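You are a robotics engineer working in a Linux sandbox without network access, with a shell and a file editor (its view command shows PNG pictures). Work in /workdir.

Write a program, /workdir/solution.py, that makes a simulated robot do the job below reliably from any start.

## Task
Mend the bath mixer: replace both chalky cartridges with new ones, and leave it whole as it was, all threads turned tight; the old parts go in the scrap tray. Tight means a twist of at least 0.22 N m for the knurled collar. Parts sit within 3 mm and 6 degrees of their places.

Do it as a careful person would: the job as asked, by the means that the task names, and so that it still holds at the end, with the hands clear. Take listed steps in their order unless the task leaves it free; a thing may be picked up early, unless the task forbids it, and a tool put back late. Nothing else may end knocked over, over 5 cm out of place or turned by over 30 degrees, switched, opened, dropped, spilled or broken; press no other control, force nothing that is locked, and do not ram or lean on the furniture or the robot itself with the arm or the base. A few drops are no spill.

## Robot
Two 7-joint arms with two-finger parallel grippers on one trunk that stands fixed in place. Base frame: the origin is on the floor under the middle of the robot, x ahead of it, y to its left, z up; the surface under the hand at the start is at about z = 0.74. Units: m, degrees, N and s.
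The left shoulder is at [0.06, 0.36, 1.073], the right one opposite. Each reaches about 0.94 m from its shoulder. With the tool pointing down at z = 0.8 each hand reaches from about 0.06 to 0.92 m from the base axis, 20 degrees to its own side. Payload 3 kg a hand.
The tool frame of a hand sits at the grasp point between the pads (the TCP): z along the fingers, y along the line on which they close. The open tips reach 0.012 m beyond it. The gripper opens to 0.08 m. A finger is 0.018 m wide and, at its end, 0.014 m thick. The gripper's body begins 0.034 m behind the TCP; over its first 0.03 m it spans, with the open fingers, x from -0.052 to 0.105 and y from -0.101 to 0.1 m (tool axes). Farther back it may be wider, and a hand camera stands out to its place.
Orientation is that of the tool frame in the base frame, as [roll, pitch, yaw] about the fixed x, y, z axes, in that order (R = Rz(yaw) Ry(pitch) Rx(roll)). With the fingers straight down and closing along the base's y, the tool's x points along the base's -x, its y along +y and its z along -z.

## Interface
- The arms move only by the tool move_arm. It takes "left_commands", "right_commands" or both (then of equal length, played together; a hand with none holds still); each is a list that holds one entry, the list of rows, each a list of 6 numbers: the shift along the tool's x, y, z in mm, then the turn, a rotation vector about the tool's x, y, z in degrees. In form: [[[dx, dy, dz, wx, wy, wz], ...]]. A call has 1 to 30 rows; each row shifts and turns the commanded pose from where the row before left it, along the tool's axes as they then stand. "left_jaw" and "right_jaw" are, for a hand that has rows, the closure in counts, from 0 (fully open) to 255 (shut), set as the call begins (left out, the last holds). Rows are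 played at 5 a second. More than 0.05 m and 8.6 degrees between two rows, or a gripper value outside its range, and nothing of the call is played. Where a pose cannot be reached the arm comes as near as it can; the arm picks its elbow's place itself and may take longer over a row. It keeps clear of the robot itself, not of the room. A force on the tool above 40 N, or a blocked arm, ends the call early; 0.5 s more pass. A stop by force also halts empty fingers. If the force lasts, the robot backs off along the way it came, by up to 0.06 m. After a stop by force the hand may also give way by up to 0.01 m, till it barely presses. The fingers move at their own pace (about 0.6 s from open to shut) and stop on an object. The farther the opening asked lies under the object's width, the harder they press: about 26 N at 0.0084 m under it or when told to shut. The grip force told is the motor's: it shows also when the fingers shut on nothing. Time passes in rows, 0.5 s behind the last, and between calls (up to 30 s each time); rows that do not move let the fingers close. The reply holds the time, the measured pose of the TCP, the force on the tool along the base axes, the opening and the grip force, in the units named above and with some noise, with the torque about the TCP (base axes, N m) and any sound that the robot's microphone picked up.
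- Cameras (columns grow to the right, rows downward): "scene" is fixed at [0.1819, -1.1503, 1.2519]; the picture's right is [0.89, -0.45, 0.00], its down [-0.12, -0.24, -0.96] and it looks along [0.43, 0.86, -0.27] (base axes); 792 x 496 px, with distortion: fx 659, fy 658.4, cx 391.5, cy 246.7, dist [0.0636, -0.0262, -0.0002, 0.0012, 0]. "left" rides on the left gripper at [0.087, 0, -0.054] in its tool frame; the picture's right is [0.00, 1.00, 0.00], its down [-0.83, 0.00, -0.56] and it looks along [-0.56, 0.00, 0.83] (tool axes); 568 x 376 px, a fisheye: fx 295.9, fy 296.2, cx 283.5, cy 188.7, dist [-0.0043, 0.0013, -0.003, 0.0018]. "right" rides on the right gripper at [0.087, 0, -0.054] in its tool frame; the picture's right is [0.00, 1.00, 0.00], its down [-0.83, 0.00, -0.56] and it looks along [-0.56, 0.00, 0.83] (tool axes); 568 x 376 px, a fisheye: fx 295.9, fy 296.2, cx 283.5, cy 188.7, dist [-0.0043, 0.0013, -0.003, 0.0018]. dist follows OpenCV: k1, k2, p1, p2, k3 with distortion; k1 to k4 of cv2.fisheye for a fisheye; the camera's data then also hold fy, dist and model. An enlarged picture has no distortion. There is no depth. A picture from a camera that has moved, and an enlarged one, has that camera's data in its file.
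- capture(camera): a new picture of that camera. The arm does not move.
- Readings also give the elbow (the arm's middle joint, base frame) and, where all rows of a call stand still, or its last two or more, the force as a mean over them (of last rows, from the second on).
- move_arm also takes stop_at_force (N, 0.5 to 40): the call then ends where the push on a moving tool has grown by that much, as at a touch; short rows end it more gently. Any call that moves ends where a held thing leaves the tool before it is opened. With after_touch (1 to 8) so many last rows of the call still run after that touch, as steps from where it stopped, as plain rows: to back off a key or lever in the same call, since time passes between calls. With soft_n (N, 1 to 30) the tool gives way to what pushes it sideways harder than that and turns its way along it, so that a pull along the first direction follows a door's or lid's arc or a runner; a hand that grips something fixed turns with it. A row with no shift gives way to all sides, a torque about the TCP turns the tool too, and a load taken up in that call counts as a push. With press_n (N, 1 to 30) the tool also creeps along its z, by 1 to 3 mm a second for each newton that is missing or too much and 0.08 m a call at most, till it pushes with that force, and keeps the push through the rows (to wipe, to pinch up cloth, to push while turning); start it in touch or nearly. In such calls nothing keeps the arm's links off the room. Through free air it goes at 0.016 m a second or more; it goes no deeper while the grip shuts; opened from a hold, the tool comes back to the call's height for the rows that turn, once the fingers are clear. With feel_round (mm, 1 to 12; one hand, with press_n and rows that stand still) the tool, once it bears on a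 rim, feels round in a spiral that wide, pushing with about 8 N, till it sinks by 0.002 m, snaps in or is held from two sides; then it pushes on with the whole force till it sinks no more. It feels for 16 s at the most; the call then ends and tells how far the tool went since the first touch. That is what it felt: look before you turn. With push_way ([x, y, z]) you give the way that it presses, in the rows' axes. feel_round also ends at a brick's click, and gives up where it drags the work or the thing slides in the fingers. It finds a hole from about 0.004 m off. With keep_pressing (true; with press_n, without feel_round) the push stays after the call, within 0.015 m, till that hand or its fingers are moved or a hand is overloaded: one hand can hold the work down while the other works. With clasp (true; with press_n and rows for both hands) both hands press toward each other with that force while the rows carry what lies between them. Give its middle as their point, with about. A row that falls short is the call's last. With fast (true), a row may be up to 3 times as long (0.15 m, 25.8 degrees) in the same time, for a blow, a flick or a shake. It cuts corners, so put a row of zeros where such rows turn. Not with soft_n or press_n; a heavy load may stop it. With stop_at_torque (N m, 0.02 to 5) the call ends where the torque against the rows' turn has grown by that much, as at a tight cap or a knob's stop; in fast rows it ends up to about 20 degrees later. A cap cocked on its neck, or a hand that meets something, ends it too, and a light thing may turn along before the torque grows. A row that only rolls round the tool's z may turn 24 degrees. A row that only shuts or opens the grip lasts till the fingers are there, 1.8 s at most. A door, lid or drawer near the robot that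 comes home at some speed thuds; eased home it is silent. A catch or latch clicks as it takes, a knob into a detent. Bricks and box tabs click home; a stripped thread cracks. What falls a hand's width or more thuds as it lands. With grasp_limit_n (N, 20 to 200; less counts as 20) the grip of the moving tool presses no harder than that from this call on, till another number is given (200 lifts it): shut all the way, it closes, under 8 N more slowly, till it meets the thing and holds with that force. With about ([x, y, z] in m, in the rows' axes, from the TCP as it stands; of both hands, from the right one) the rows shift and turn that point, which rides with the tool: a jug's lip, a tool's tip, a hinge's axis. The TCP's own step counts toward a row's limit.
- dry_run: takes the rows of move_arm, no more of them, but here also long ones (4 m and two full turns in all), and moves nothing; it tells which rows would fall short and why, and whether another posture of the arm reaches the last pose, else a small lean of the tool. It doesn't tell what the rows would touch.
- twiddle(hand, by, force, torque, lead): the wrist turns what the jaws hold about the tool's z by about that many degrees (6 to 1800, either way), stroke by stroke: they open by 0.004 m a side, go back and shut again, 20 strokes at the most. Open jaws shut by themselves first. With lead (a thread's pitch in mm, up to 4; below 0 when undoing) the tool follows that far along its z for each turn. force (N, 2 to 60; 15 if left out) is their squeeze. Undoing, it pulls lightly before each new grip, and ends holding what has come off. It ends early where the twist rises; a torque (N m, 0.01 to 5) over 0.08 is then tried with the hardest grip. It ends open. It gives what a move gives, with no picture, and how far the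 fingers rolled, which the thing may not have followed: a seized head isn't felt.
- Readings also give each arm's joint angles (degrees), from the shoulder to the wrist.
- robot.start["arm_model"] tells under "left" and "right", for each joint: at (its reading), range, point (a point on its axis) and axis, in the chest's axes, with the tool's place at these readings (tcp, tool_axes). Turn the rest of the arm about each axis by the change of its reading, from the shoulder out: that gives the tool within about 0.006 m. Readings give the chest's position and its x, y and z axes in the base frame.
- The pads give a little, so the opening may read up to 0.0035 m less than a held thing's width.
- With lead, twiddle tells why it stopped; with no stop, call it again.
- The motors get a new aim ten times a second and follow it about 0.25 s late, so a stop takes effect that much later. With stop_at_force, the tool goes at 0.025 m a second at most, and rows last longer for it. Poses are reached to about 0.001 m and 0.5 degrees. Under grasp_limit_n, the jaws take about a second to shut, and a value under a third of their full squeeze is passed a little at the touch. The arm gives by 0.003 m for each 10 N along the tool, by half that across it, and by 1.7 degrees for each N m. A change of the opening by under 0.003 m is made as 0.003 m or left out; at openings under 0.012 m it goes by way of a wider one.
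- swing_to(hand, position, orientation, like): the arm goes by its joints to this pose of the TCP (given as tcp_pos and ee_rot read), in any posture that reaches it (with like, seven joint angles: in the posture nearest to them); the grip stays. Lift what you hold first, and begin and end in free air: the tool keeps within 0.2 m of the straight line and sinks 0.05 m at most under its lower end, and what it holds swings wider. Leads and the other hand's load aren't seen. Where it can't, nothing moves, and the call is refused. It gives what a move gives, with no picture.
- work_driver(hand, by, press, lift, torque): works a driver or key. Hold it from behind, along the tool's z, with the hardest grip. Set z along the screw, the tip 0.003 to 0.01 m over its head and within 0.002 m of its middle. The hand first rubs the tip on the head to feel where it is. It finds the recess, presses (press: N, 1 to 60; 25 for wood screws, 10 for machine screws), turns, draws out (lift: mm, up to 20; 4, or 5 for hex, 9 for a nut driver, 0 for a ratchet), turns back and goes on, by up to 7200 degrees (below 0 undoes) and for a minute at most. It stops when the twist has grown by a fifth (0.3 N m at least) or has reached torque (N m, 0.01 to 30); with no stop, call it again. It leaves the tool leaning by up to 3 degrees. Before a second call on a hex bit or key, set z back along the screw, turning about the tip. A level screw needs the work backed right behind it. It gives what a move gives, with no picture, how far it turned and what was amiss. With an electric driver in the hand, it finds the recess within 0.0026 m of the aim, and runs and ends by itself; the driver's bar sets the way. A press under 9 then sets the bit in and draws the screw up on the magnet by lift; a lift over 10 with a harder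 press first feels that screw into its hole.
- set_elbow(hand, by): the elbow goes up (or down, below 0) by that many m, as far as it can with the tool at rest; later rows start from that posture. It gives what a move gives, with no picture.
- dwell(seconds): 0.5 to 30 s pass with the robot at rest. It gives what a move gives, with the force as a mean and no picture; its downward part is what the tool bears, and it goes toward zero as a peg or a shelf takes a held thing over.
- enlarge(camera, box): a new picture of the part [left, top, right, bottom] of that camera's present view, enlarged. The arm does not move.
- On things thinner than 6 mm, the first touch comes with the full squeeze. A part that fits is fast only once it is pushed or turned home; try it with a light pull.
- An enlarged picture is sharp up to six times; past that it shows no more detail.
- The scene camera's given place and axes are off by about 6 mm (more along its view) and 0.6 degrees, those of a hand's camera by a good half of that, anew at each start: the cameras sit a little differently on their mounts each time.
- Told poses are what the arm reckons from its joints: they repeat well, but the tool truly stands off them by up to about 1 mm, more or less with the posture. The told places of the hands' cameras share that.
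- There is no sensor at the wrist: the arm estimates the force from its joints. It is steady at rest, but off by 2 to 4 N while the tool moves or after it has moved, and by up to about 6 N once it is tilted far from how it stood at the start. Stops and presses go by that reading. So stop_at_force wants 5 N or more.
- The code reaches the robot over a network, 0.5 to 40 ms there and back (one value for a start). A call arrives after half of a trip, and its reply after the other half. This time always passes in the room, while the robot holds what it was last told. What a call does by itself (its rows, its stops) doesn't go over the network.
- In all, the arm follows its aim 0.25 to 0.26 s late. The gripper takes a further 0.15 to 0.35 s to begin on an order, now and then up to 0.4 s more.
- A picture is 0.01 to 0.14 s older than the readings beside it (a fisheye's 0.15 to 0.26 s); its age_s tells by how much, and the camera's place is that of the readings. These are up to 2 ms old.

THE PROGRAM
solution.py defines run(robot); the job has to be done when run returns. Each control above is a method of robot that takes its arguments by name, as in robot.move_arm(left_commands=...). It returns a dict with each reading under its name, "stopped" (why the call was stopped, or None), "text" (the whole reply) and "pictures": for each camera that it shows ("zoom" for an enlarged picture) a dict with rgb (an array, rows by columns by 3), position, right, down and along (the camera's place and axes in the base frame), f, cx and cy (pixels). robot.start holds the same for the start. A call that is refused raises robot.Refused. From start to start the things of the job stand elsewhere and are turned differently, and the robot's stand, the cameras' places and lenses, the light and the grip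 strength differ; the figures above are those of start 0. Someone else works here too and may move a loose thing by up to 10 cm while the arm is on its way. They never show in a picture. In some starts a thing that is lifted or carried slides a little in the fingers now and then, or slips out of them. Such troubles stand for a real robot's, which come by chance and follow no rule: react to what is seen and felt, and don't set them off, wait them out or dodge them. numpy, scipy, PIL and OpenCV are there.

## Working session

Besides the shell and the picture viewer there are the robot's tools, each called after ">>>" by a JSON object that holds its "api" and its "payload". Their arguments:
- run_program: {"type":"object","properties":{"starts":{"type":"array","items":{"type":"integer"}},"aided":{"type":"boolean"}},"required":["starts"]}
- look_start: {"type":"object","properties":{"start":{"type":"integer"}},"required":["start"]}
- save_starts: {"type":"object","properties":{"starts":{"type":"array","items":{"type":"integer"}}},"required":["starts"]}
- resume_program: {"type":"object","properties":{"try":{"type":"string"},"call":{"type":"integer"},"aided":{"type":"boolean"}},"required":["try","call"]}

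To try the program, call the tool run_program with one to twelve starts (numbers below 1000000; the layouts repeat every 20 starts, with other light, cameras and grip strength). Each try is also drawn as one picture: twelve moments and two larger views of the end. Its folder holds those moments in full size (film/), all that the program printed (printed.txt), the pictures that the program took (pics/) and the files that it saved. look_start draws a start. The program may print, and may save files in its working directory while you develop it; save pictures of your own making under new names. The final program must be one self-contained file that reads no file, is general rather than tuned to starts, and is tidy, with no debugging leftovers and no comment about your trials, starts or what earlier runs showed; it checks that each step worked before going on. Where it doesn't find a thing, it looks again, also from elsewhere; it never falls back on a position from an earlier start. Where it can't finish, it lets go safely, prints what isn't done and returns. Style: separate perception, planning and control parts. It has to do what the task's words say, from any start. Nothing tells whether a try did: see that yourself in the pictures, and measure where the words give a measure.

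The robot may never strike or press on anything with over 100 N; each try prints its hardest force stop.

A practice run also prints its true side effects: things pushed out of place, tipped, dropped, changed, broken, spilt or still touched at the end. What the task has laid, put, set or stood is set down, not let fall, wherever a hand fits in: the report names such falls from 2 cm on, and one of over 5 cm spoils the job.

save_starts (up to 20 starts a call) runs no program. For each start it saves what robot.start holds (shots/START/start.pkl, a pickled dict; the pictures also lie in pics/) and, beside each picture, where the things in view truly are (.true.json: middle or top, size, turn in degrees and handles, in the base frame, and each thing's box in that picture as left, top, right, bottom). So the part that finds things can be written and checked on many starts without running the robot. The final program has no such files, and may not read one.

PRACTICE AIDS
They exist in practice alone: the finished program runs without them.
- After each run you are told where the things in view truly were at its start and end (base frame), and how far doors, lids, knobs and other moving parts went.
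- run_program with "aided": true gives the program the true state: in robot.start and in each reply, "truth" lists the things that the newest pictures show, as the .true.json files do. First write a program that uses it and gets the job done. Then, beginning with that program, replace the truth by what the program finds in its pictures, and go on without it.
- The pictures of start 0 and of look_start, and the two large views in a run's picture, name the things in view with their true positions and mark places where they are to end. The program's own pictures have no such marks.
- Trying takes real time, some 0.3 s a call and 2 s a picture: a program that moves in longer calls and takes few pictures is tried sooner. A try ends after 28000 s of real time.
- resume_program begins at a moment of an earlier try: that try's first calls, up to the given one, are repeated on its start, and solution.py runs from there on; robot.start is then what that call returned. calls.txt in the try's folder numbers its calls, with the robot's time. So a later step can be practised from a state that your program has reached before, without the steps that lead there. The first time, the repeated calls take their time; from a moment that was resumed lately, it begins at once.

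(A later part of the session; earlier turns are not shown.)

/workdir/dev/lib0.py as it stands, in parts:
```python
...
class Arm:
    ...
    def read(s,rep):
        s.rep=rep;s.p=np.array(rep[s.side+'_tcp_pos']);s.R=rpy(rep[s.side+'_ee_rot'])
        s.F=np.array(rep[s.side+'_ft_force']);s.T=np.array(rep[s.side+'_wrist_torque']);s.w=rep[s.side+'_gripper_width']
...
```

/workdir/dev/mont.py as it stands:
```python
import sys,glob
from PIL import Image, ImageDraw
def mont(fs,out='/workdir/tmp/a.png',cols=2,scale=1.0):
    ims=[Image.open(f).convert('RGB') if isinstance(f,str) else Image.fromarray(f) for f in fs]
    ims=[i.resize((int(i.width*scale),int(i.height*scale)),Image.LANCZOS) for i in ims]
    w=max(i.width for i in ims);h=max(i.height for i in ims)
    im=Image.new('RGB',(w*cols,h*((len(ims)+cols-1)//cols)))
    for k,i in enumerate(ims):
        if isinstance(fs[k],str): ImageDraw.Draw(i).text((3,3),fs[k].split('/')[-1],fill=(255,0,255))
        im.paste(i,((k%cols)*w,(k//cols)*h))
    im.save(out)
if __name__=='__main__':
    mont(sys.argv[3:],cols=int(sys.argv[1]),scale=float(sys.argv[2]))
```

```bash
cd /workdir; ls runs; ls -la runs/010*; for r in runs/01[0-3]*; do stat -c '%y %n' $r/log.pkl; done
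```

```text
002_start2
003_start3
004_start3
005_start3
006_start3
007_start3
008_start3
009_start3
010_start12
010_start14
010_start15
010_start7
runs/010_start12:
total 16208
drwxr-xr-x  4 agent agent     4096 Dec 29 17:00 .
drwxr-xr-x 14 agent agent     4096 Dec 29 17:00 ..
-rw-r--r--  1 agent agent      614 Jan  1  1970 calls.txt
drwxr-xr-x  2 agent agent     4096 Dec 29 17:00 film
-rw-r--r--  1 agent agent  1262668 Jan  1  1970 film.png
-rw-r--r--  1 agent agent 15298221 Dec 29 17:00 log.pkl
drwxr-xr-x  2 agent agent     4096 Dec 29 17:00 pics
-rw-r--r--  1 agent agent     3623 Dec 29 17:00 printed.txt
-rw-r--r--  1 agent agent     5268 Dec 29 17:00 solution.py

runs/010_start14:
total 16236
drwxr-xr-x  4 agent agent     4096 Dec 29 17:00 .
drwxr-xr-x 14 agent agent     4096 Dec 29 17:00 ..
-rw-r--r--  1 agent agent      614 Jan  1  1970 calls.txt
drwxr-xr-x  2 agent agent     4096 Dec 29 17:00 film
-rw-r--r--  1 agent agent  1293551 Jan  1  1970 film.png
-rw-r--r--  1 agent agent 15298360 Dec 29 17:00 log.pkl
drwxr-xr-x  2 agent agent     4096 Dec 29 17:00 pics
-rw-r--r--  1 agent agent     3611 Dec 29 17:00 printed.txt
-rw-r--r--  1 agent agent     5268 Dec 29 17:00 solution.py

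runs/010_start15:
total 16264
drwxr-xr-x  4 agent agent     4096 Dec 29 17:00 .
drwxr-xr-x 14 agent agent     4096 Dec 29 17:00 ..
-rw-r--r--  1 agent agent      614 Jan  1  1970 calls.txt
drwxr-xr-x  2 agent agent     4096 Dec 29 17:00 film
-rw-r--r--  1 agent agent  1320563 Jan  1  1970 film.png
-rw-r--r--  1 agent agent 15298502 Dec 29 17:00 log.pkl
drwxr-xr-x  2 agent agent     4096 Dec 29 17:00 pics
-rw-r--r--  1 agent agent     3653 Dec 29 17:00 printed.txt
-rw-r--r--  1 agent agent     5268 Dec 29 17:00 solution.py

runs/010_start7:
total 16248
drwxr-xr-x  4 agent agent     4096 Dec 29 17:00 .
drwxr-xr-x 14 agent agent     4096 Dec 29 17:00 ..
-rw-r--r--  1 agent agent      614 Jan  1  1970 calls.txt
drwxr-xr-x  2 agent agent     4096 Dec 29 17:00 film
-rw-r--r--  1 agent agent  1305853 Jan  1  1970 film.png
-rw-r--r--  1 agent agent 15298260 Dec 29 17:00 log.pkl
drwxr-xr-x  2 agent agent     4096 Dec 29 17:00 pics
-rw-r--r--  1 agent agent     3655 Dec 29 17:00 printed.txt
-rw-r--r--  1 agent agent     5268 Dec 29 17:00 solution.py
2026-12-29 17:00:45.260632326 +0000 runs/010_start12/log.pkl
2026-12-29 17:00:43.176632239 +0000 runs/010_start14/log.pkl
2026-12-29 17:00:46.912632396 +0000 runs/010_start15/log.pkl
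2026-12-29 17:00:42.944632229 +0000 runs/010_start7/log.pkl
```

```bash
cd /workdir; cat > /tmp/v.py <<'EOF'
import sys; sys.path.insert(0,'dev')
import pickle
from mont import mont
ims=[]
for s in (7,12,14,15):
    log=pickle.load(open(f'runs/010_start{s}/log.pkl','rb'))
    ims+=[l['pic']['rgb'] for l in log if l['tag']=='survey'][::-1]
mont(ims,cols=2,out='tmp/a.png')
ims=[]
for s in (7,12):
    log=pickle.load(open(f'runs/010_start{s}/log.pkl','rb'))
    ims+=[l['pic']['rgb'] for l in log if l['tag']=='hand']
mont(ims,cols=2,out='tmp/b.png')
EOF
python3 /tmp/v.py
```

```text
(no output)
```

View /workdir/tmp/a.png

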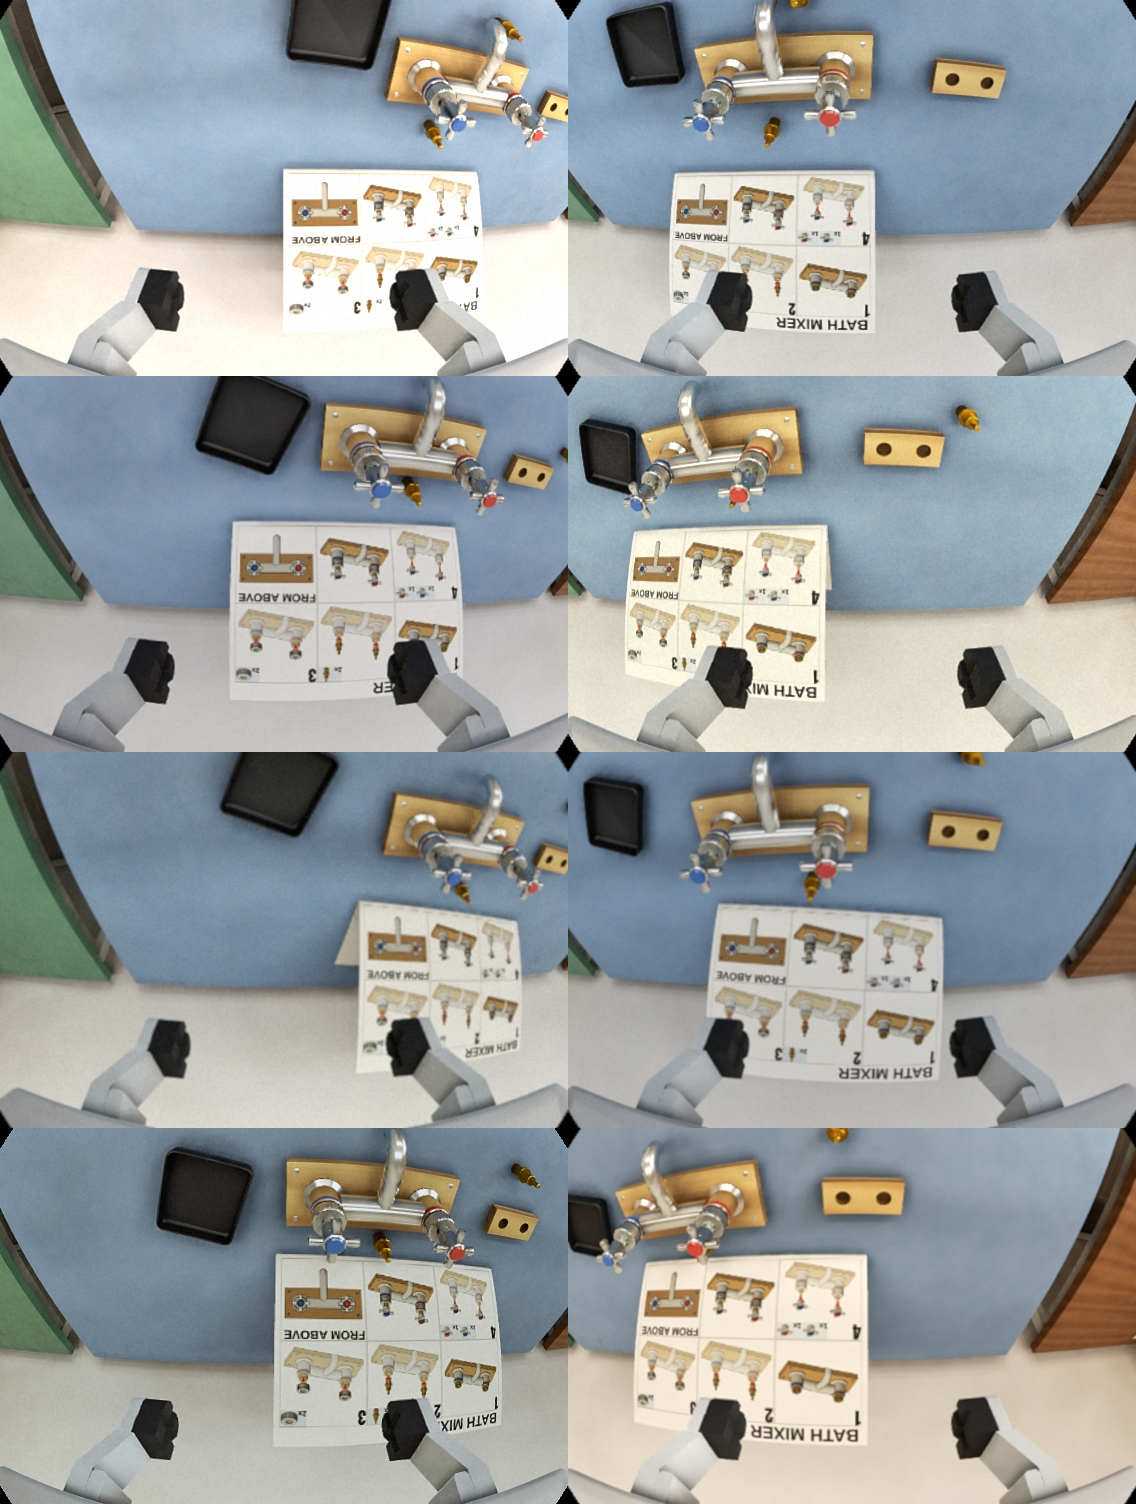

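View /workdir/tmp/b.png

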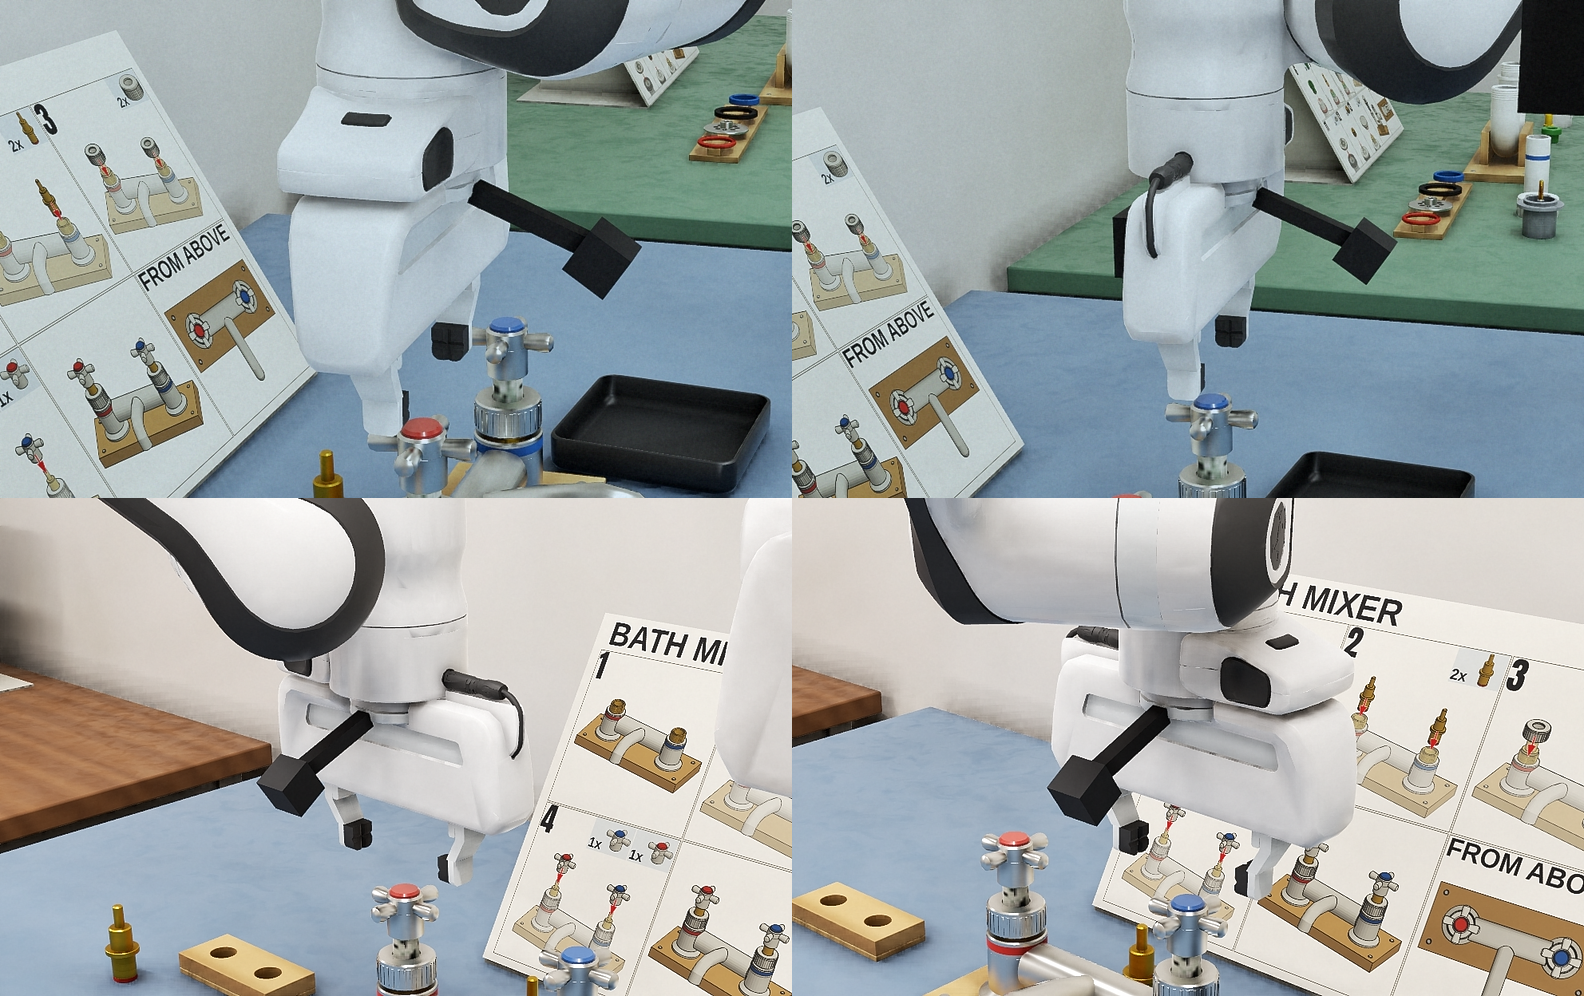

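```bash
mkdir -p /workdir/src && cd /workdir && cat > src/00_head.py <<'EOF'
"""Mend the bath mixer: swap both chalky cartridges for new ones.

Each hand serves the tap on its own side.  It takes off the handle and the collar and parks them on
the table, pulls the old cartridge for the scrap tray, and builds the tap up again round a new one.
What one hand cannot reach, the other passes to it by way of the table.

The file has five parts: geometry, perception, planning, control and the job itself.
Lengths are in metres unless a name or a comment says mm; angles are in degrees.
"""
import itertools
from dataclasses import dataclass, field

import cv2
import numpy as np
from scipy.optimize import least_squares
from scipy.spatial.transform import Rotation

MM = 0.001
UP = np.array([0.0, 0.0, 1.0])


class Trouble(Exception):
    """A step did not work out."""

EOF
cat > src/10_geometry.py <<'EOF'

# ======================================================================================================
# Geometry: poses, solids, and the shapes of the things
# ======================================================================================================

def pose(position=(0, 0, 0), rotation=np.eye(3)):
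    matrix = np.eye(4)
    matrix[:3, :3], matrix[:3, 3] = rotation, position
    return matrix


def turn(axis, degrees):
    return Rotation.from_euler(axis, degrees, degrees=True).as_matrix()


def apply(matrix, points):
    return np.asarray(points) @ matrix[:3, :3].T + matrix[:3, 3]


def inverse(matrix):
    return pose(-matrix[:3, :3].T @ matrix[:3, 3], matrix[:3, :3].T)


def shifted(matrix, offset):
    return pose(matrix[:3, 3] + offset, matrix[:3, :3])


def lifted(matrix, height):
    return shifted(matrix, UP * height)


def turned_about(matrix, rotation, centre):
    return pose(centre + rotation @ (matrix[:3, 3] - centre), rotation @ matrix[:3, :3])


def unit(vectors):
    return vectors / (np.linalg.norm(vectors, axis=-1, keepdims=True) + 1e-12)


def wrap(degrees, period=360.0):
    return (degrees + period / 2) % period - period / 2


def heading(vector):
    return float(np.degrees(np.arctan2(vector[1], vector[0])))


def angle_between(a, b):
    return float(np.degrees(np.arctan2(np.linalg.norm(np.cross(a, b)), np.dot(a, b))))


def level_distance(a, b):
    return float(np.linalg.norm(a[:2, 3] - b[:2, 3]))


class Lathe:
    """A solid turned about its z axis.  Outside and bore are lists of (radius, height) in mm."""

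    def __init__(self, outside, bore=(), place=np.eye(4), rims=None, flanks=True):
        self.outside = np.array(outside, float) * MM
        self.bore = np.array(bore, float).reshape(-1, 2) * MM
        self.place, self.flanks = place, flanks
        self.rims = np.vstack([self.outside, self.bore]) if rims is None else np.reshape(rims, (-1, 2)) * MM

    @staticmethod
    def _radius_at(profile, height):
        rising = profile[:, 1] + 1e-7 * np.arange(len(profile))
        return np.interp(height, rising, profile[:, 0], left=-1.0, right=-1.0)

    def contains(self, points, skin):
        local = apply(inverse(self.place), points)
        radius, height = np.hypot(local[..., 0], local[..., 1]), local[..., 2]
        inside = np.ones(radius.shape, bool)
        for level in (height - skin, height + skin):
            inside &= radius < self._radius_at(self.outside, level) - skin
            if len(self.bore):
                inside &= radius > self._radius_at(self.bore, level) + skin
        return inside

    def distance(self, points):
        """Distance to the stack of cylinders that encloses the solid."""
        local = apply(inverse(self.place), points)
        radius, height = np.hypot(local[..., 0], local[..., 1]), local[..., 2]
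        nearest = np.full(radius.shape, np.inf)
        for (r0, h0), (r1, h1) in zip(self.outside, self.outside[1:]):
            if h1 > h0:
                across, along = radius - max(r0, r1), np.maximum(h0 - height, height - h1)
                outside = np.hypot(np.maximum(across, 0), np.maximum(along, 0))
                nearest = np.minimum(nearest, outside + np.minimum(np.maximum(across, along), 0))
        return nearest

    def edges(self, eye, spacing):
        """Points and tangents along the rims, and along the flanks as seen from the eye."""
        points, tangents = [np.zeros((0, 3))], [np.zeros((0, 3))]
        for radius, height in self.rims:
            angles = np.linspace(0, 2 * np.pi, max(8, int(2 * np.pi * radius / spacing)), endpoint=False)
            points.append(np.c_[radius * np.cos(angles), radius * np.sin(angles), np.full(len(angles), height)])
            tangents.append(np.c_[-np.sin(angles), np.cos(angles), np.zeros(len(angles))])
        eye = apply(inverse(self.place), eye)
        for (r0, h0), (r1, h1) in zip(self.outside, self.outside[1:]):
            if not self.flanks or h1 - h0 < 2 * MM:
                continue
            grazing = (r0 + (r1 - r0) / (h1 - h0) * (eye[2] - h0)) / (np.hypot(eye[0], eye[1]) + 1e-9)
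            if abs(grazing) >= 1:
                continue
            count = max(1, int((h1 - h0) / spacing))
            share = ((np.arange(count) + 0.5) / count)[:, None]
            for side in (1, -1):
                angle = np.arctan2(eye[1], eye[0]) + side * np.arccos(grazing)
                low, high = (np.array([r * np.cos(angle), r * np.sin(angle), h]) for r, h in ((r0, h0), (r1, h1)))
                points.append(low + share * (high - low))
                tangents.append(np.tile(unit(high - low), (count, 1)))
        return apply(self.place, np.vstack(points)), np.vstack(tangents) @ self.place[:3, :3].T

    def skin(self, spacing):
        """Points on the outside."""
        rings = []
        for start, end in zip(self.outside, self.outside[1:]):
            for radius, height in np.linspace(start, end, 2 + int(np.linalg.norm(end - start) / spacing)):
                angles = np.linspace(0, 2 * np.pi, max(8, int(2 * np.pi * radius / spacing)), endpoint=False)
                rings.append(np.c_[radius * np.cos(angles), radius * np.sin(angles), np.full(len(angles), height)])
        return apply(self.place, np.unique(np.vstack(rings), axis=0))


class Box:
    """A box between two corners, given in mm, with its upright edges rounded by `corner` mm."""

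    def __init__(self, low, high, place=np.eye(4), corner=0.0):
        low, high = np.array(low) * MM, np.array(high) * MM
        self.half, self.corner = (high - low) / 2, corner * MM
        self.place = place @ pose((low + high) / 2)

    def distance(self, points):
        gap = np.abs(apply(inverse(self.place), points)) - self.half + [self.corner, self.corner, 0]
        across = (np.hypot(np.maximum(gap[..., 0], 0), np.maximum(gap[..., 1], 0))
                  + np.minimum(np.maximum(gap[..., 0], gap[..., 1]), 0) - self.corner)
        along = gap[..., 2]
        return np.hypot(np.maximum(across, 0), np.maximum(along, 0)) + np.minimum(np.maximum(across, along), 0)

    def contains(self, points, skin):
        return self.distance(points) < -skin

    def edges(self, eye, spacing):
        """Points and tangents along the straight edges of the top and the bottom."""
        points, tangents = [], []
        for along, side, level in itertools.product((0, 1), (-1, 1), (-1, 1)):
            length = self.half[along] - self.corner
            line = np.tile(self.half * [side, side, level], (max(2, int(2 * length / spacing)), 1))
            line[:, along] = np.linspace(-length, length, len(line) + 2)[1:-1]
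            points.append(line)
            tangents.append(np.tile(np.eye(3)[along], (len(line), 1)))
        return apply(self.place, np.vstack(points)), np.vstack(tangents) @ self.place[:3, :3].T

    def skin(self, spacing):
        axes = [np.linspace(-half, half, 2 + int(2 * half / spacing)) for half in self.half]
        grid = np.stack(np.meshgrid(*axes), -1).reshape(-1, 3)
        return apply(self.place, grid[np.isclose(np.abs(grid), self.half).any(axis=1)])


@dataclass
class Body:
    """Solids at a pose."""
    solids: tuple
    place: np.ndarray

    def contains(self, points, skin):
        local = apply(inverse(self.place), points)
        return np.any([solid.contains(local, skin) for solid in self.solids], axis=0)

    def distance(self, points):
        local = apply(inverse(self.place), points)
        return np.min([solid.distance(local) for solid in self.solids], axis=0)

    def skin(self, spacing):
        return apply(self.place, np.vstack([solid.skin(spacing) for solid in self.solids]))

    def edges(self, eye, spacing):
        found = [solid.edges(apply(inverse(self.place), eye), spacing) for solid in self.solids]
        points, tangents = (np.vstack(part) for part in zip(*found))
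        return apply(self.place, points), tangents @ self.place[:3, :3].T

EOF
cat > src/20_view.py <<'EOF'

# ======================================================================================================
# Perception: pictures, and shapes fitted to their edges
# ======================================================================================================

class View:
    """A picture and its camera.  `mount` turns the camera's told pose into its true one."""

    def __init__(self, picture, mount=np.eye(4)):
        self.rgb = np.ascontiguousarray(picture["rgb"][..., :3])
        axes = np.array([picture["right"], picture["down"], picture["along"]], float).T
        self.told = pose(picture["position"], Rotation.from_matrix(axes).as_matrix())
        self.place = self.told @ mount
        self.focal = np.array([picture["f"], picture.get("fy", picture["f"])], float)
        self.centre = np.array([picture["cx"], picture["cy"]], float)
        self.fisheye = np.array(picture["dist"], float) if picture.get("model") == "fisheye" else None
        self.size = np.array(self.rgb.shape[1::-1])
        self._slopes, self._maps = None, {}

    @property
    def eye(self):
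        return self.place[:3, 3]

    def project(self, points, camera=None):
        local = apply(inverse(self.place if camera is None else camera), points)
        if self.fisheye is None:
            return local[..., :2] / np.maximum(local[..., 2:], 1e-6) * self.focal + self.centre
        radius = np.hypot(local[..., :1], local[..., 1:2]) + 1e-12
        angle = np.arctan2(radius, local[..., 2:])
        angle = angle * np.polyval([*self.fisheye[::-1], 1.0], np.minimum(angle, 1.3) ** 2)
        return local[..., :2] * (angle / radius) * self.focal + self.centre

    def rays(self, pixels):
        flat = (np.asarray(pixels, float) - self.centre) / self.focal
        if self.fisheye is None:
            return unit(np.concatenate([flat, np.ones_like(flat[..., :1])], -1)) @ self.place[:3, :3].T
        bent = angle = np.linalg.norm(flat, axis=-1, keepdims=True)
        for _ in range(4):
            angle = bent / np.polyval([*self.fisheye[::-1], 1.0], angle ** 2)
        return np.concatenate([unit(flat) * np.sin(angle), np.cos(angle)], -1) @ self.place[:3, :3].T

    def on_level(self, pixels, height):
        """Where the pixels' rays meet the level plane at that height."""
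        rays = self.rays(pixels)
        return self.eye + rays * ((height - self.eye[2]) / np.minimum(rays[..., 2:], -1e-3))

    def shows(self, pixels, margin=2):
        return ((pixels >= margin) & (pixels <= self.size - 1 - margin)).all(axis=-1)

    def pixel_size(self, point):
        """How many metres one pixel spans at that point."""
        return float(np.linalg.norm(point - self.eye) / self.focal[0])

    def sample(self, image, pixels):
        grid = np.asarray(pixels, np.float32).reshape(len(pixels), -1, 2)
        values = cv2.remap(image, grid, None, cv2.INTER_LINEAR, borderMode=cv2.BORDER_REPLICATE)
        return values.reshape(np.shape(pixels)[:-1] + image.shape[2:])

    @property
    def slopes(self):
        """The picture's slopes along x and y, colour by colour, relative to its brightness."""
        if self._slopes is None:
            smooth = cv2.GaussianBlur(self.rgb.astype(np.float32), (0, 0), 0.7 if self.fisheye is not None else 1.0)
            smooth *= 150.0 / max(float(np.percentile(smooth, 60)), 40.0)
            self._slopes = [cv2.Sobel(smooth, cv2.CV_32F, *order, scale=0.125) for order in ((1, 0), (0, 1))]
        return self._slopes

    def slope_across(self, pixels, normals):
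        """The strength of an edge at these pixels that runs square to the normals."""
        along_x, along_y = (self.sample(slope, pixels) for slope in self.slopes)
        across = np.linalg.norm(along_x * normals[..., :1] + along_y * normals[..., 1:], axis=-1)
        lengthwise = np.linalg.norm(along_y * normals[..., :1] - along_x * normals[..., 1:], axis=-1)
        return np.maximum(across - lengthwise, 0)

EOF
cat > dev/devlib.py <<'EOF'
import sys,glob,pickle,json,os
sys.path.insert(0,'/workdir/dev')
from mont import mont
from PIL import Image
for _f in sorted(glob.glob('/workdir/src/*.py')):
    exec(compile(open(_f).read(),_f,'exec'),globals())
def loadpic(path):
    d=json.load(open(path[:-4]+'.json'));d['rgb']=np.array(Image.open(path).convert('RGB'));return d
def draw(view,pts,col=(0,255,0),im=None,scale=2):
    if im is None: im=cv2.resize(view.rgb,None,fx=scale,fy=scale,interpolation=cv2.INTER_CUBIC)
    for u in (view.project(pts)+0.5)*scale-0.5:
        if np.abs(u).max()<1e4: cv2.circle(im,(int(round(u[0]*16)),int(round(u[1]*16))),12,col,-1,cv2.LINE_AA,4)
    return im
EOF
cat > /tmp/v.py <<'EOF'
import sys; sys.path.insert(0,'/workdir/dev')
from devlib import *
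for s in range(0,20,3):
    d=pickle.load(open(f'shots/{s}/start.pkl','rb'))
    for side in ('left','right'):
        T=pose(d[side+'_tcp_pos'],Rotation.from_euler('xyz',d[side+'_ee_rot'],degrees=True).as_matrix())
        v=View(d['pictures'][side]);M=inverse(T)@v.told
        print(s,side,M[:3,3].round(4),M[:3,2].round(4),M[:3,0].round(4),v.focal,v.centre,v.size)
ims=[loadpic('runs/006_start3/pics/117_zoom.png')['rgb'],loadpic('runs/002_start2/pics/006_zoom.png')['rgb'][:,100:600]]
mont(ims,cols=2,scale=1.5)
EOF
python3 /tmp/v.py
```

```text
0 left [ 0.0868 -0.0002 -0.0534] [-0.5614  0.0012  0.8275] [ 8.e-04  1.e+00 -8.e-04] [295.9 296.2] [283.5 188.7] [568 376]
0 right [ 0.0864 -0.0001 -0.0544] [-0.5608  0.0014  0.828 ] [-0.      1.     -0.0017] [295.9 296.2] [283.5 188.7] [568 376]
3 left [ 0.0865  0.0003 -0.0532] [-0.5633 -0.0023  0.8262] [-6.0e-04  1.0e+00  2.4e-03] [295.9 296.2] [283.5 188.7] [568 376]
3 right [ 0.0864  0.     -0.0539] [-0.5636 -0.002   0.826 ] [-9.0e-04  1.0e+00  1.8e-03] [295.9 296.2] [283.5 188.7] [568 376]
6 left [ 0.0867  0.0002 -0.0532] [-5.629e-01 -5.000e-04  8.265e-01] [-0.e+00  1.e+00  6.e-04] [295.9 296.2] [283.5 188.7] [568 376]
6 right [ 0.0869  0.0003 -0.0541] [-5.630e-01 -2.000e-04  8.265e-01] [-1.e-04  1.e+00  1.e-04] [295.9 296.2] [283.5 188.7] [568 376]
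9 left [ 0.0872 -0.0003 -0.0531] [-5.618e-01 -7.000e-04  8.273e-01] [-3.e-04  1.e+00  6.e-04] [295.9 296.2] [283.5 188.7] [568 376]
9 right [ 0.0871 -0.0001 -0.0539] [-0.5622  0.      0.827 ] [6.e-04 1.e+00 3.e-04] [295.9 296.2] [283.5 188.7] [568 376]
12 left [ 0.0865  0.0004 -0.0533] [-0.5621  0.0009  0.8271] [ 4.e-04  1.e+00 -8.e-04] [295.9 296.2] [283.5 188.7] [568 376]
12 right [ 0.0866  0.0004 -0.0541] [-0.5616  0.001   0.8274] [ 9.e-04  1.e+00 -7.e-04] [295.9 296.2] [283.5 188.7] [568 376]
15 left [ 0.0867 -0.0006 -0.0529] [-5.628e-01 -2.000e-04  8.266e-01] [1.e-03 1.e+00 9.e-04] [295.9 296.2] [283.5 188.7] [568 376]
15 right [ 0.0867 -0.0003 -0.0542] [-0.5631 -0.0012  0.8264] [-3.0e-04  1.0e+00  1.2e-03] [295.9 296.2] [283.5 188.7] [568 376]
18 left [ 0.0867  0.0004 -0.0533] [-5.628e-01 -7.000e-04  8.266e-01] [-1.e-04  1.e+00  8.e-04] [295.9 296.2] [283.5 188.7] [568 376]
18 right [ 0.0865  0.0006 -0.0542] [-0.563  -0.0012  0.8265] [-8.e-04  1.e+00  9.e-04] [295.9 296.2] [283.5 188.7] [568 376]
```

View /workdir/tmp/a.png

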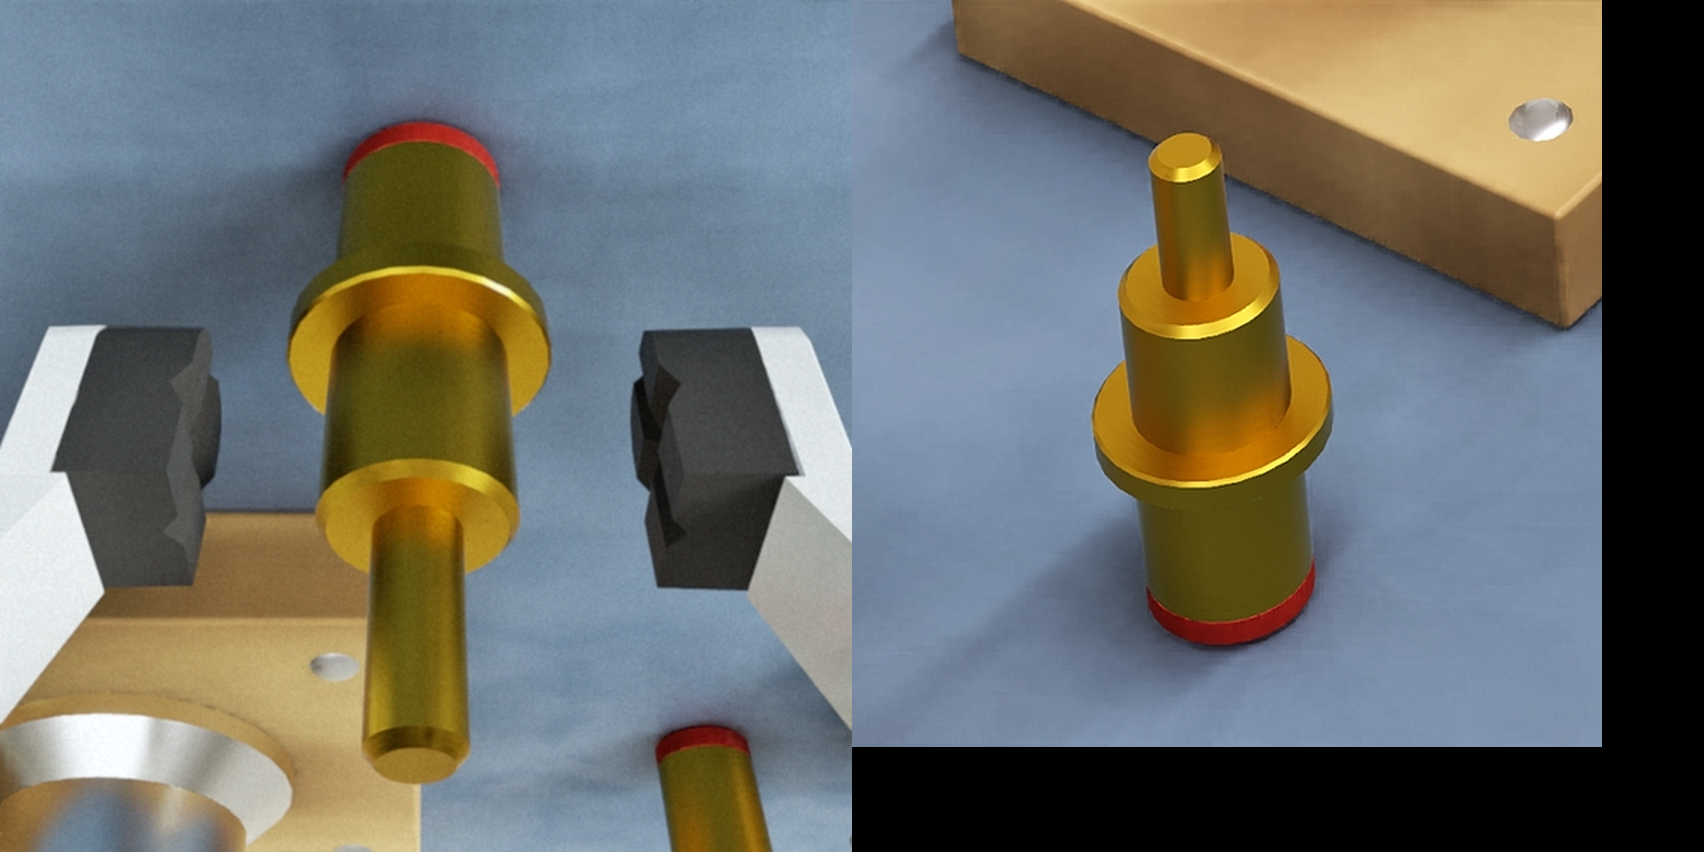

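```bash
cd /workdir && cat >> src/20_view.py <<'EOF'
    def edge_maps(self, slack):
        """For each direction of the normal, how well an edge shows within `slack` pixels (0 to 1)."""
        if slack not in self._maps:
            if slack == 0:
                along_x, along_y = self.slopes
                xx, xy, yy = ((a * b).sum(axis=-1) for a, b in ((along_x, along_x), (along_x, along_y), (along_y, along_y)))
                angles = np.arange(EDGE_DIRECTIONS) * np.pi / EDGE_DIRECTIONS
                across = np.sqrt(np.maximum([c * c * xx + 2 * c * s * xy + s * s * yy
                                             for c, s in zip(np.cos(angles), np.sin(angles))], 0))
                strength = np.maximum(across - np.roll(across, EDGE_DIRECTIONS // 2, axis=0), 0)
                self._maps[0] = saturate(strength).astype(np.float32)
            else:
                disc = cv2.getStructuringElement(cv2.MORPH_ELLIPSE, (2 * slack + 1, 2 * slack + 1))
                self._maps[slack] = np.array([cv2.GaussianBlur(cv2.dilate(layer, disc), (0, 0), 0.5 * slack)
                                              for layer in self.edge_maps(0)])
        return self._maps[slack]


EDGE_DIRECTIONS = 8
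FAINT_EDGE = 4.0       # the slope, in grey levels a pixel, that counts as half an edge


def saturate(strength):
    return strength ** 2 / (strength ** 2 + FAINT_EDGE ** 2)


def unhidden(points, eye, body, blockers):
    """Which of the points on the body the eye can see."""
    sights = unit(eye - points)[:, None]
    seen = ~body.contains(points[:, None] + sights * np.geomspace(0.5 * MM, 70 * MM, 28)[:, None], 0.1 * MM).any(axis=1)
    reach = np.linalg.norm(eye - points, axis=1)[:, None, None]
    steps = np.minimum(np.r_[0.3, 1, np.arange(2, 40, 2), np.arange(40, 200, 5)][:, None] * MM, reach - 0.03)
    for blocker in blockers:
        seen[seen] = ~blocker.contains((points[:, None] + sights * steps)[seen], 0.0).any(axis=1)
    return seen


class Outline:
    """The edges of a body that a view ought to show, as short pieces."""

    def __init__(self, view, body, blockers=(), spacing=6.0):
        self.view, self.place = view, body.place
        size = view.pixel_size(body.place[:3, 3])
        points, tangents = body.edges(view.eye, max(spacing * size, 0.8 * MM))
        framed = view.shows(view.project(points))
        self.framed = framed.mean()
        points, tangents = points[framed], tangents[framed]
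        seen = unhidden(points, view.eye, body, blockers)
        points, tangents = points[seen], tangents[seen]
        self.local = apply(inverse(body.place), points)
        self.pixels = view.project(points)
        self.normals = unit(view.project(points + 0.05 * MM * tangents) - self.pixels) @ [[0, 1], [-1, 0]]

    def scores(self, places, slack, most=160):
        """How well the picture bears out the outline with the body at each of these nearby poses."""
        if not len(self.local):
            return np.zeros(len(places))
        pick = np.linspace(0, len(self.local) - 1, min(most, len(self.local))).astype(int)
        angles = np.arctan2(self.normals[pick, 1], self.normals[pick, 0])
        layers = np.round(angles / np.pi * EDGE_DIRECTIONS).astype(int) % EDGE_DIRECTIONS
        points = self.local[pick] @ places[:, :3, :3].transpose(0, 2, 1) + places[:, None, :3, 3]
        pixels = np.round(self.view.project(points)).astype(int)
        columns, rows = np.clip(pixels, 0, self.view.size - 1).transpose(2, 0, 1)
        return (self.view.edge_maps(slack)[layers, rows, columns] * self.view.shows(pixels)).mean(axis=1)

    def matches(self, spread):
        """For each piece, how far along its normal the likeliest edge lies, and how much it counts."""
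        offsets = np.arange(-np.ceil(3 * spread + 1), np.ceil(3 * spread + 1) + 0.25, 0.5)
        if not len(self.local):
            return np.zeros(0), np.zeros(0)
        normals = self.normals[:, None]
        line = self.pixels[:, None] + offsets[:, None] * normals
        sideways = normals @ [[0, 1], [-1, 0]]
        strength = np.mean([self.view.slope_across(line + step * sideways, normals) for step in (-1.5, 0, 1.5)], axis=0)
        before, peak, after = strength[:, :-2], strength[:, 1:-1], strength[:, 2:]
        exact = offsets[1:-1] + 0.25 * np.clip((after - before) / np.maximum(2 * peak - before - after, 1e-6), -1, 1)
        merit = (peak >= before) * (peak > after) * saturate(peak) * np.exp(-0.5 * (exact / spread) ** 2)
        best = np.arange(len(merit)), (merit * peak ** 0.3).argmax(axis=1)
        return exact[best], merit[best]

    def support(self):
        """The share of the outline that the picture shows."""
        return float(self.matches(1.2)[1].sum() / (len(self.local) + 5))


def adjust(outlines_for, pixels_for, start, prior, doubt, spreads):
    """Least-squares fit of parameters to the edges in one or more pictures.

    outlines_for(parameters) gives the outlines, pixels_for(parameters, outlines) where their pieces
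    then fall.  The parameters are held to `prior` with the standard deviations `doubt`.
    """
    parameters, doubt = np.array(start, float), np.array(doubt, float)
    for spread in spreads:
        outlines = outlines_for(parameters)
        offsets, weights = (np.concatenate(part) for part in zip(*(outline.matches(spread) for outline in outlines)))
        normals = np.vstack([outline.normals for outline in outlines])
        now = pixels_for(parameters, outlines)
        slopes = np.array([((pixels_for(parameters + 1e-3 * step, outlines) - now) * normals).sum(axis=1) / 1e-3
                           for step in np.diag(doubt)]).T
        weights = weights / max(spread, 2.0) ** 2
        normal_matrix = slopes.T @ (slopes * weights[:, None]) + np.eye(len(doubt))
        pull = slopes.T @ (weights * offsets) - (parameters - prior) / doubt
        parameters = parameters + np.linalg.solve(normal_matrix, pull) * doubt
    return parameters

EOF
cat > dev/fitdims.py <<'EOF'
from devlib import *
def fitdims(pics,make,dims,ddoubt,spreads=(4,3,3,2,2,1.5,1.2,1,1,1),tilt=0.3,search=5):
    """pics: list of (view, position guess, yaw); each gets its own position and tilt"""
    names=list(dims);d0=np.array([dims[n] for n in names],float)
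    n=len(pics)
    def place(k,x): return pose(np.array(pics[k][1])+x[:3]*MM,Rotation.from_rotvec([x[3],x[4],0],degrees=True).as_matrix()@turn('z',pics[k][2]))
    X=np.zeros((n,5))
    for k,(v,p,yaw) in enumerate(pics):
        for rng,step,slack in ((search,1.0,3),(1.2,0.3,0)):
            o=Outline(v,Body(make(dims,k),place(k,X[k])))
            g=np.arange(-rng,rng+1e-6,step);G=np.array(list(itertools.product(g,g,g)))
            P=np.tile(o.place,(len(G),1,1));P[:,:3,3]+=G*MM
            X[k,:3]+=G[o.scores(P,slack,400).argmax()]
    x=np.r_[d0,X.ravel()];prior=np.r_[d0,np.zeros(5*n)];doubt=np.r_[[ddoubt.get(a,1.0) for a in names],np.tile([4,4,4,tilt,tilt],n)]
    def bodies(x): return [Body(make(dict(zip(names,x[:len(names)])),k),place(k,x[len(names)+5*k:][:5])) for k in range(n)]
    # nearest-curve residuals, so that the dimensions may change too
    from scipy.spatial import cKDTree
    for sp in spreads:
        B=bodies(x);O=[Outline(pics[k][0],B[k]) for k in range(n)]
        ids=[];ref=[]
        for k,o in enumerate(O):
            pts,_=B[k].edges(o.view.eye,0.15*MM);ref.append(pts)
        def pix(x):
            out=[]
            for k,(o,b) in enumerate(zip(O,bodies(x))):
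                # move each piece with its solid's profile
                loc=o.local.copy()
                done=np.zeros(len(loc),bool)
                for s0,s1 in zip(B[k].solids,b.solids):
                    if not isinstance(s0,Lathe): continue
                    l=apply(inverse(s0.place),o.local);r=np.hypot(l[:,0],l[:,1]);h=l[:,2]
                    rh=np.c_[r,h];new=rh.copy();hit=np.zeros(len(r),bool)
                    for a,c in zip(s0.rims,s1.rims):
                        m=(np.linalg.norm(rh-a,axis=1)<1e-7)&~hit;new[m]=c;hit|=m
                    for i in range(len(s0.outside)-1):
                        a,c=s0.outside[i],s0.outside[i+1]
                        if c[1]-a[1]<1.9*MM: continue
                        t=(h-a[1])/(c[1]-a[1]);m=(t>0)&(t<1)&(np.abs(a[0]+t*(c[0]-a[0])-r)<1e-7)&~hit
                        new[m]=s1.outside[i]+t[m,None]*(s1.outside[i+1]-s1.outside[i]);hit|=m
                    hit&=~done;done|=hit
                    l2=np.c_[l[:,:2]*(new[:,0]/np.maximum(r,1e-9))[:,None],new[:,1]]
                    loc[hit]=apply(s1.place,l2)[hit]
                out.append(o.view.project(apply(b.place,loc)))
            return np.vstack(out)
        x=adjust(lambda _:O,lambda x,_:pix(x),x,prior,doubt,[sp])
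    B=bodies(x);O=[Outline(pics[k][0],B[k],spacing=8) for k in range(n)]
    print({a:round(float(b),2) for a,b in zip(names,x)})
    print(x[len(names):].reshape(n,5).round(2),[round(o.support(),2) for o in O])
    return [draw(o.view,apply(o.place,o.local),scale=1.5) for o in O]
EOF
cat > /tmp/v.py <<'EOF'
import sys; sys.path.insert(0,'/workdir/dev')
from fitdims import *
for s in (7,12):
    log=pickle.load(open(f'runs/010_start{s}/log.pkl','rb'))
    for l in log:
        if l['tag']=='tap':
            M=inverse(pose(l['p'],l['R']))@View(l['pic']).told
            print(s,l['side'],(M[:3,3]*1000).round(1),M[:3,2].round(4),M[:3,0].round(4))
def make(d,k):
    return (Lathe([(d['rs'],0),(d['rs'],d['hs']),(d['r1'],d['hs']),(d['r1'],d['h1']),(d['rf'],d['h1']),(d['rf'],d['hf']-d['cf']),(d['rf']-d['cf'],d['hf']),(d['r2'],d['hf']),(d['r2'],d['h2']-d['c2']),(d['r2']-d['c2'],d['h2']),(d['r3'],d['h2']),(d['r3'],d['h3']-d['c3']),(d['r3']-d['c3'],d['h3'])]),)
dims=dict(rs=9.9,hs=3,r1=9.7,h1=24,rf=13.5,hf=28,cf=0.6,r2=9,h2=46,c2=1,r3=4,h3=64,c3=1)
pics=[(View(loadpic('runs/006_start3/pics/114_zoom.png')),(0.559,0.096,0.74),0),(View(loadpic('runs/006_start3/pics/117_zoom.png')),(0.559,0.096,0.74),0)]
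for s in (7,12,15):
    log=pickle.load(open(f'runs/010_start{s}/log.pkl','rb'))
    l=[l for l in log if l['tag']=='cart'][1]
    c=min([t['centre'] for t in l['truth'] if t['name']=='brass cartridge'],key=lambda c:np.hypot(*(c[:2]-l['p'][:2])))
    pics.append((View(l['pic']),(c[0],c[1],0.74),0))
ims=fitdims(pics,make,dims,dict(h3=0.01))
mont(ims[1:3],cols=2)
EOF
python3 /tmp/v.py
```

```text
7 left [ 86.7   0.2 -53. ] [-5.628e-01  2.000e-04  8.266e-01] [-4.e-04  1.e+00 -5.e-04]
7 left [ 87.1   0.1 -53.2] [-5.626e-01  4.000e-04  8.267e-01] [-4.e-04  1.e+00 -8.e-04]
7 left [ 86.2   0.2 -53.1] [-0.5621 -0.      0.827 ] [1.e-04 1.e+00 1.e-04]
7 left [ 86.9   0.5 -53.4] [-5.626e-01 -4.000e-04  8.267e-01] [-9.e-04  1.e+00 -1.e-04]
7 left [ 86.8   0.4 -53.1] [-5.625e-01  3.000e-04  8.268e-01] [ 4.e-04  1.e+00 -1.e-04]
7 right [ 86.8   0.1 -54.2] [-5.628e-01 -8.000e-04  8.266e-01] [-9.e-04  1.e+00  4.e-04]
7 right [ 86.8  -0.4 -54. ] [-0.5622 -0.      0.827 ] [2.e-04 1.e+00 2.e-04]
7 right [ 86.6   0.3 -53.9] [-5.629e-01 -3.000e-04  8.265e-01] [-6.e-04  1.e+00 -1.e-04]
7 right [ 86.5  -0.2 -54.3] [-0.5616  0.0009  0.8274] [-0.      1.     -0.0011]
7 right [ 86.7   0.2 -54.2] [-5.621e-01 -5.000e-04  8.271e-01] [-3.e-04  1.e+00  4.e-04]
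12 left [ 86.6   0.4 -53.1] [-0.5611  0.0024  0.8278] [ 0.0017  1.     -0.0017]
12 left [ 86.8   0.3 -53.3] [-5.617e-01 -3.000e-04  8.273e-01] [8.e-04 1.e+00 9.e-04]
12 left [ 86.3   0.3 -53.3] [-5.635e-01  7.000e-04  8.261e-01] [ 5.e-04  1.e+00 -5.e-04]
12 left [ 86.7   0.1 -53.3] [-0.5614  0.0024  0.8276] [ 0.001   1.     -0.0022]
12 left [ 86.7   0.1 -53.2] [-0.5619  0.0028  0.8272] [ 0.0021  1.     -0.002 ]
12 right [ 86.3   0.8 -54.2] [-0.5612  0.0015  0.8277] [ 3.0e-04  1.0e+00 -1.6e-03]
12 right [ 87.   -0.4 -54.1] [-5.606e-01  7.000e-04  8.281e-01] [1.5e-03 1.0e+00 1.0e-04]
12 right [ 86.4   0.5 -54.1] [-0.5624  0.0018  0.8269] [ 6.0e-04  1.0e+00 -1.8e-03]
12 right [ 86.6   0.4 -54.2] [-0.5615  0.0024  0.8275] [ 5.0e-04  1.0e+00 -2.6e-03]
12 right [ 86.9   0.1 -54. ] [-0.5623  0.0021  0.8269] [ 0.0016  1.     -0.0014]
{'rs': 9.82, 'hs': 0.13, 'r1': 8.97, 'h1': 23.72, 'rf': 13.62, 'hf': 27.43, 'cf': 0.42, 'r2': 9.09, 'h2': 45.72, 'c2': 1.03, 'r3': 4.04, 'h3': 64.0, 'c3': 1.03}
[[ 0.71 -1.39 -3.72  0.01 -0.38]
 [-0.3   0.08 -2.7   0.17 -0.09]
 [ 4.62  1.22 -3.69  0.15 -0.16]
 [ 1.56  2.64 -1.68  0.24 -0.18]
 [-0.89 -4.35 -2.31 -0.48  0.23]] [0.76, 0.72, 0.78, 0.81, 0.74]
```

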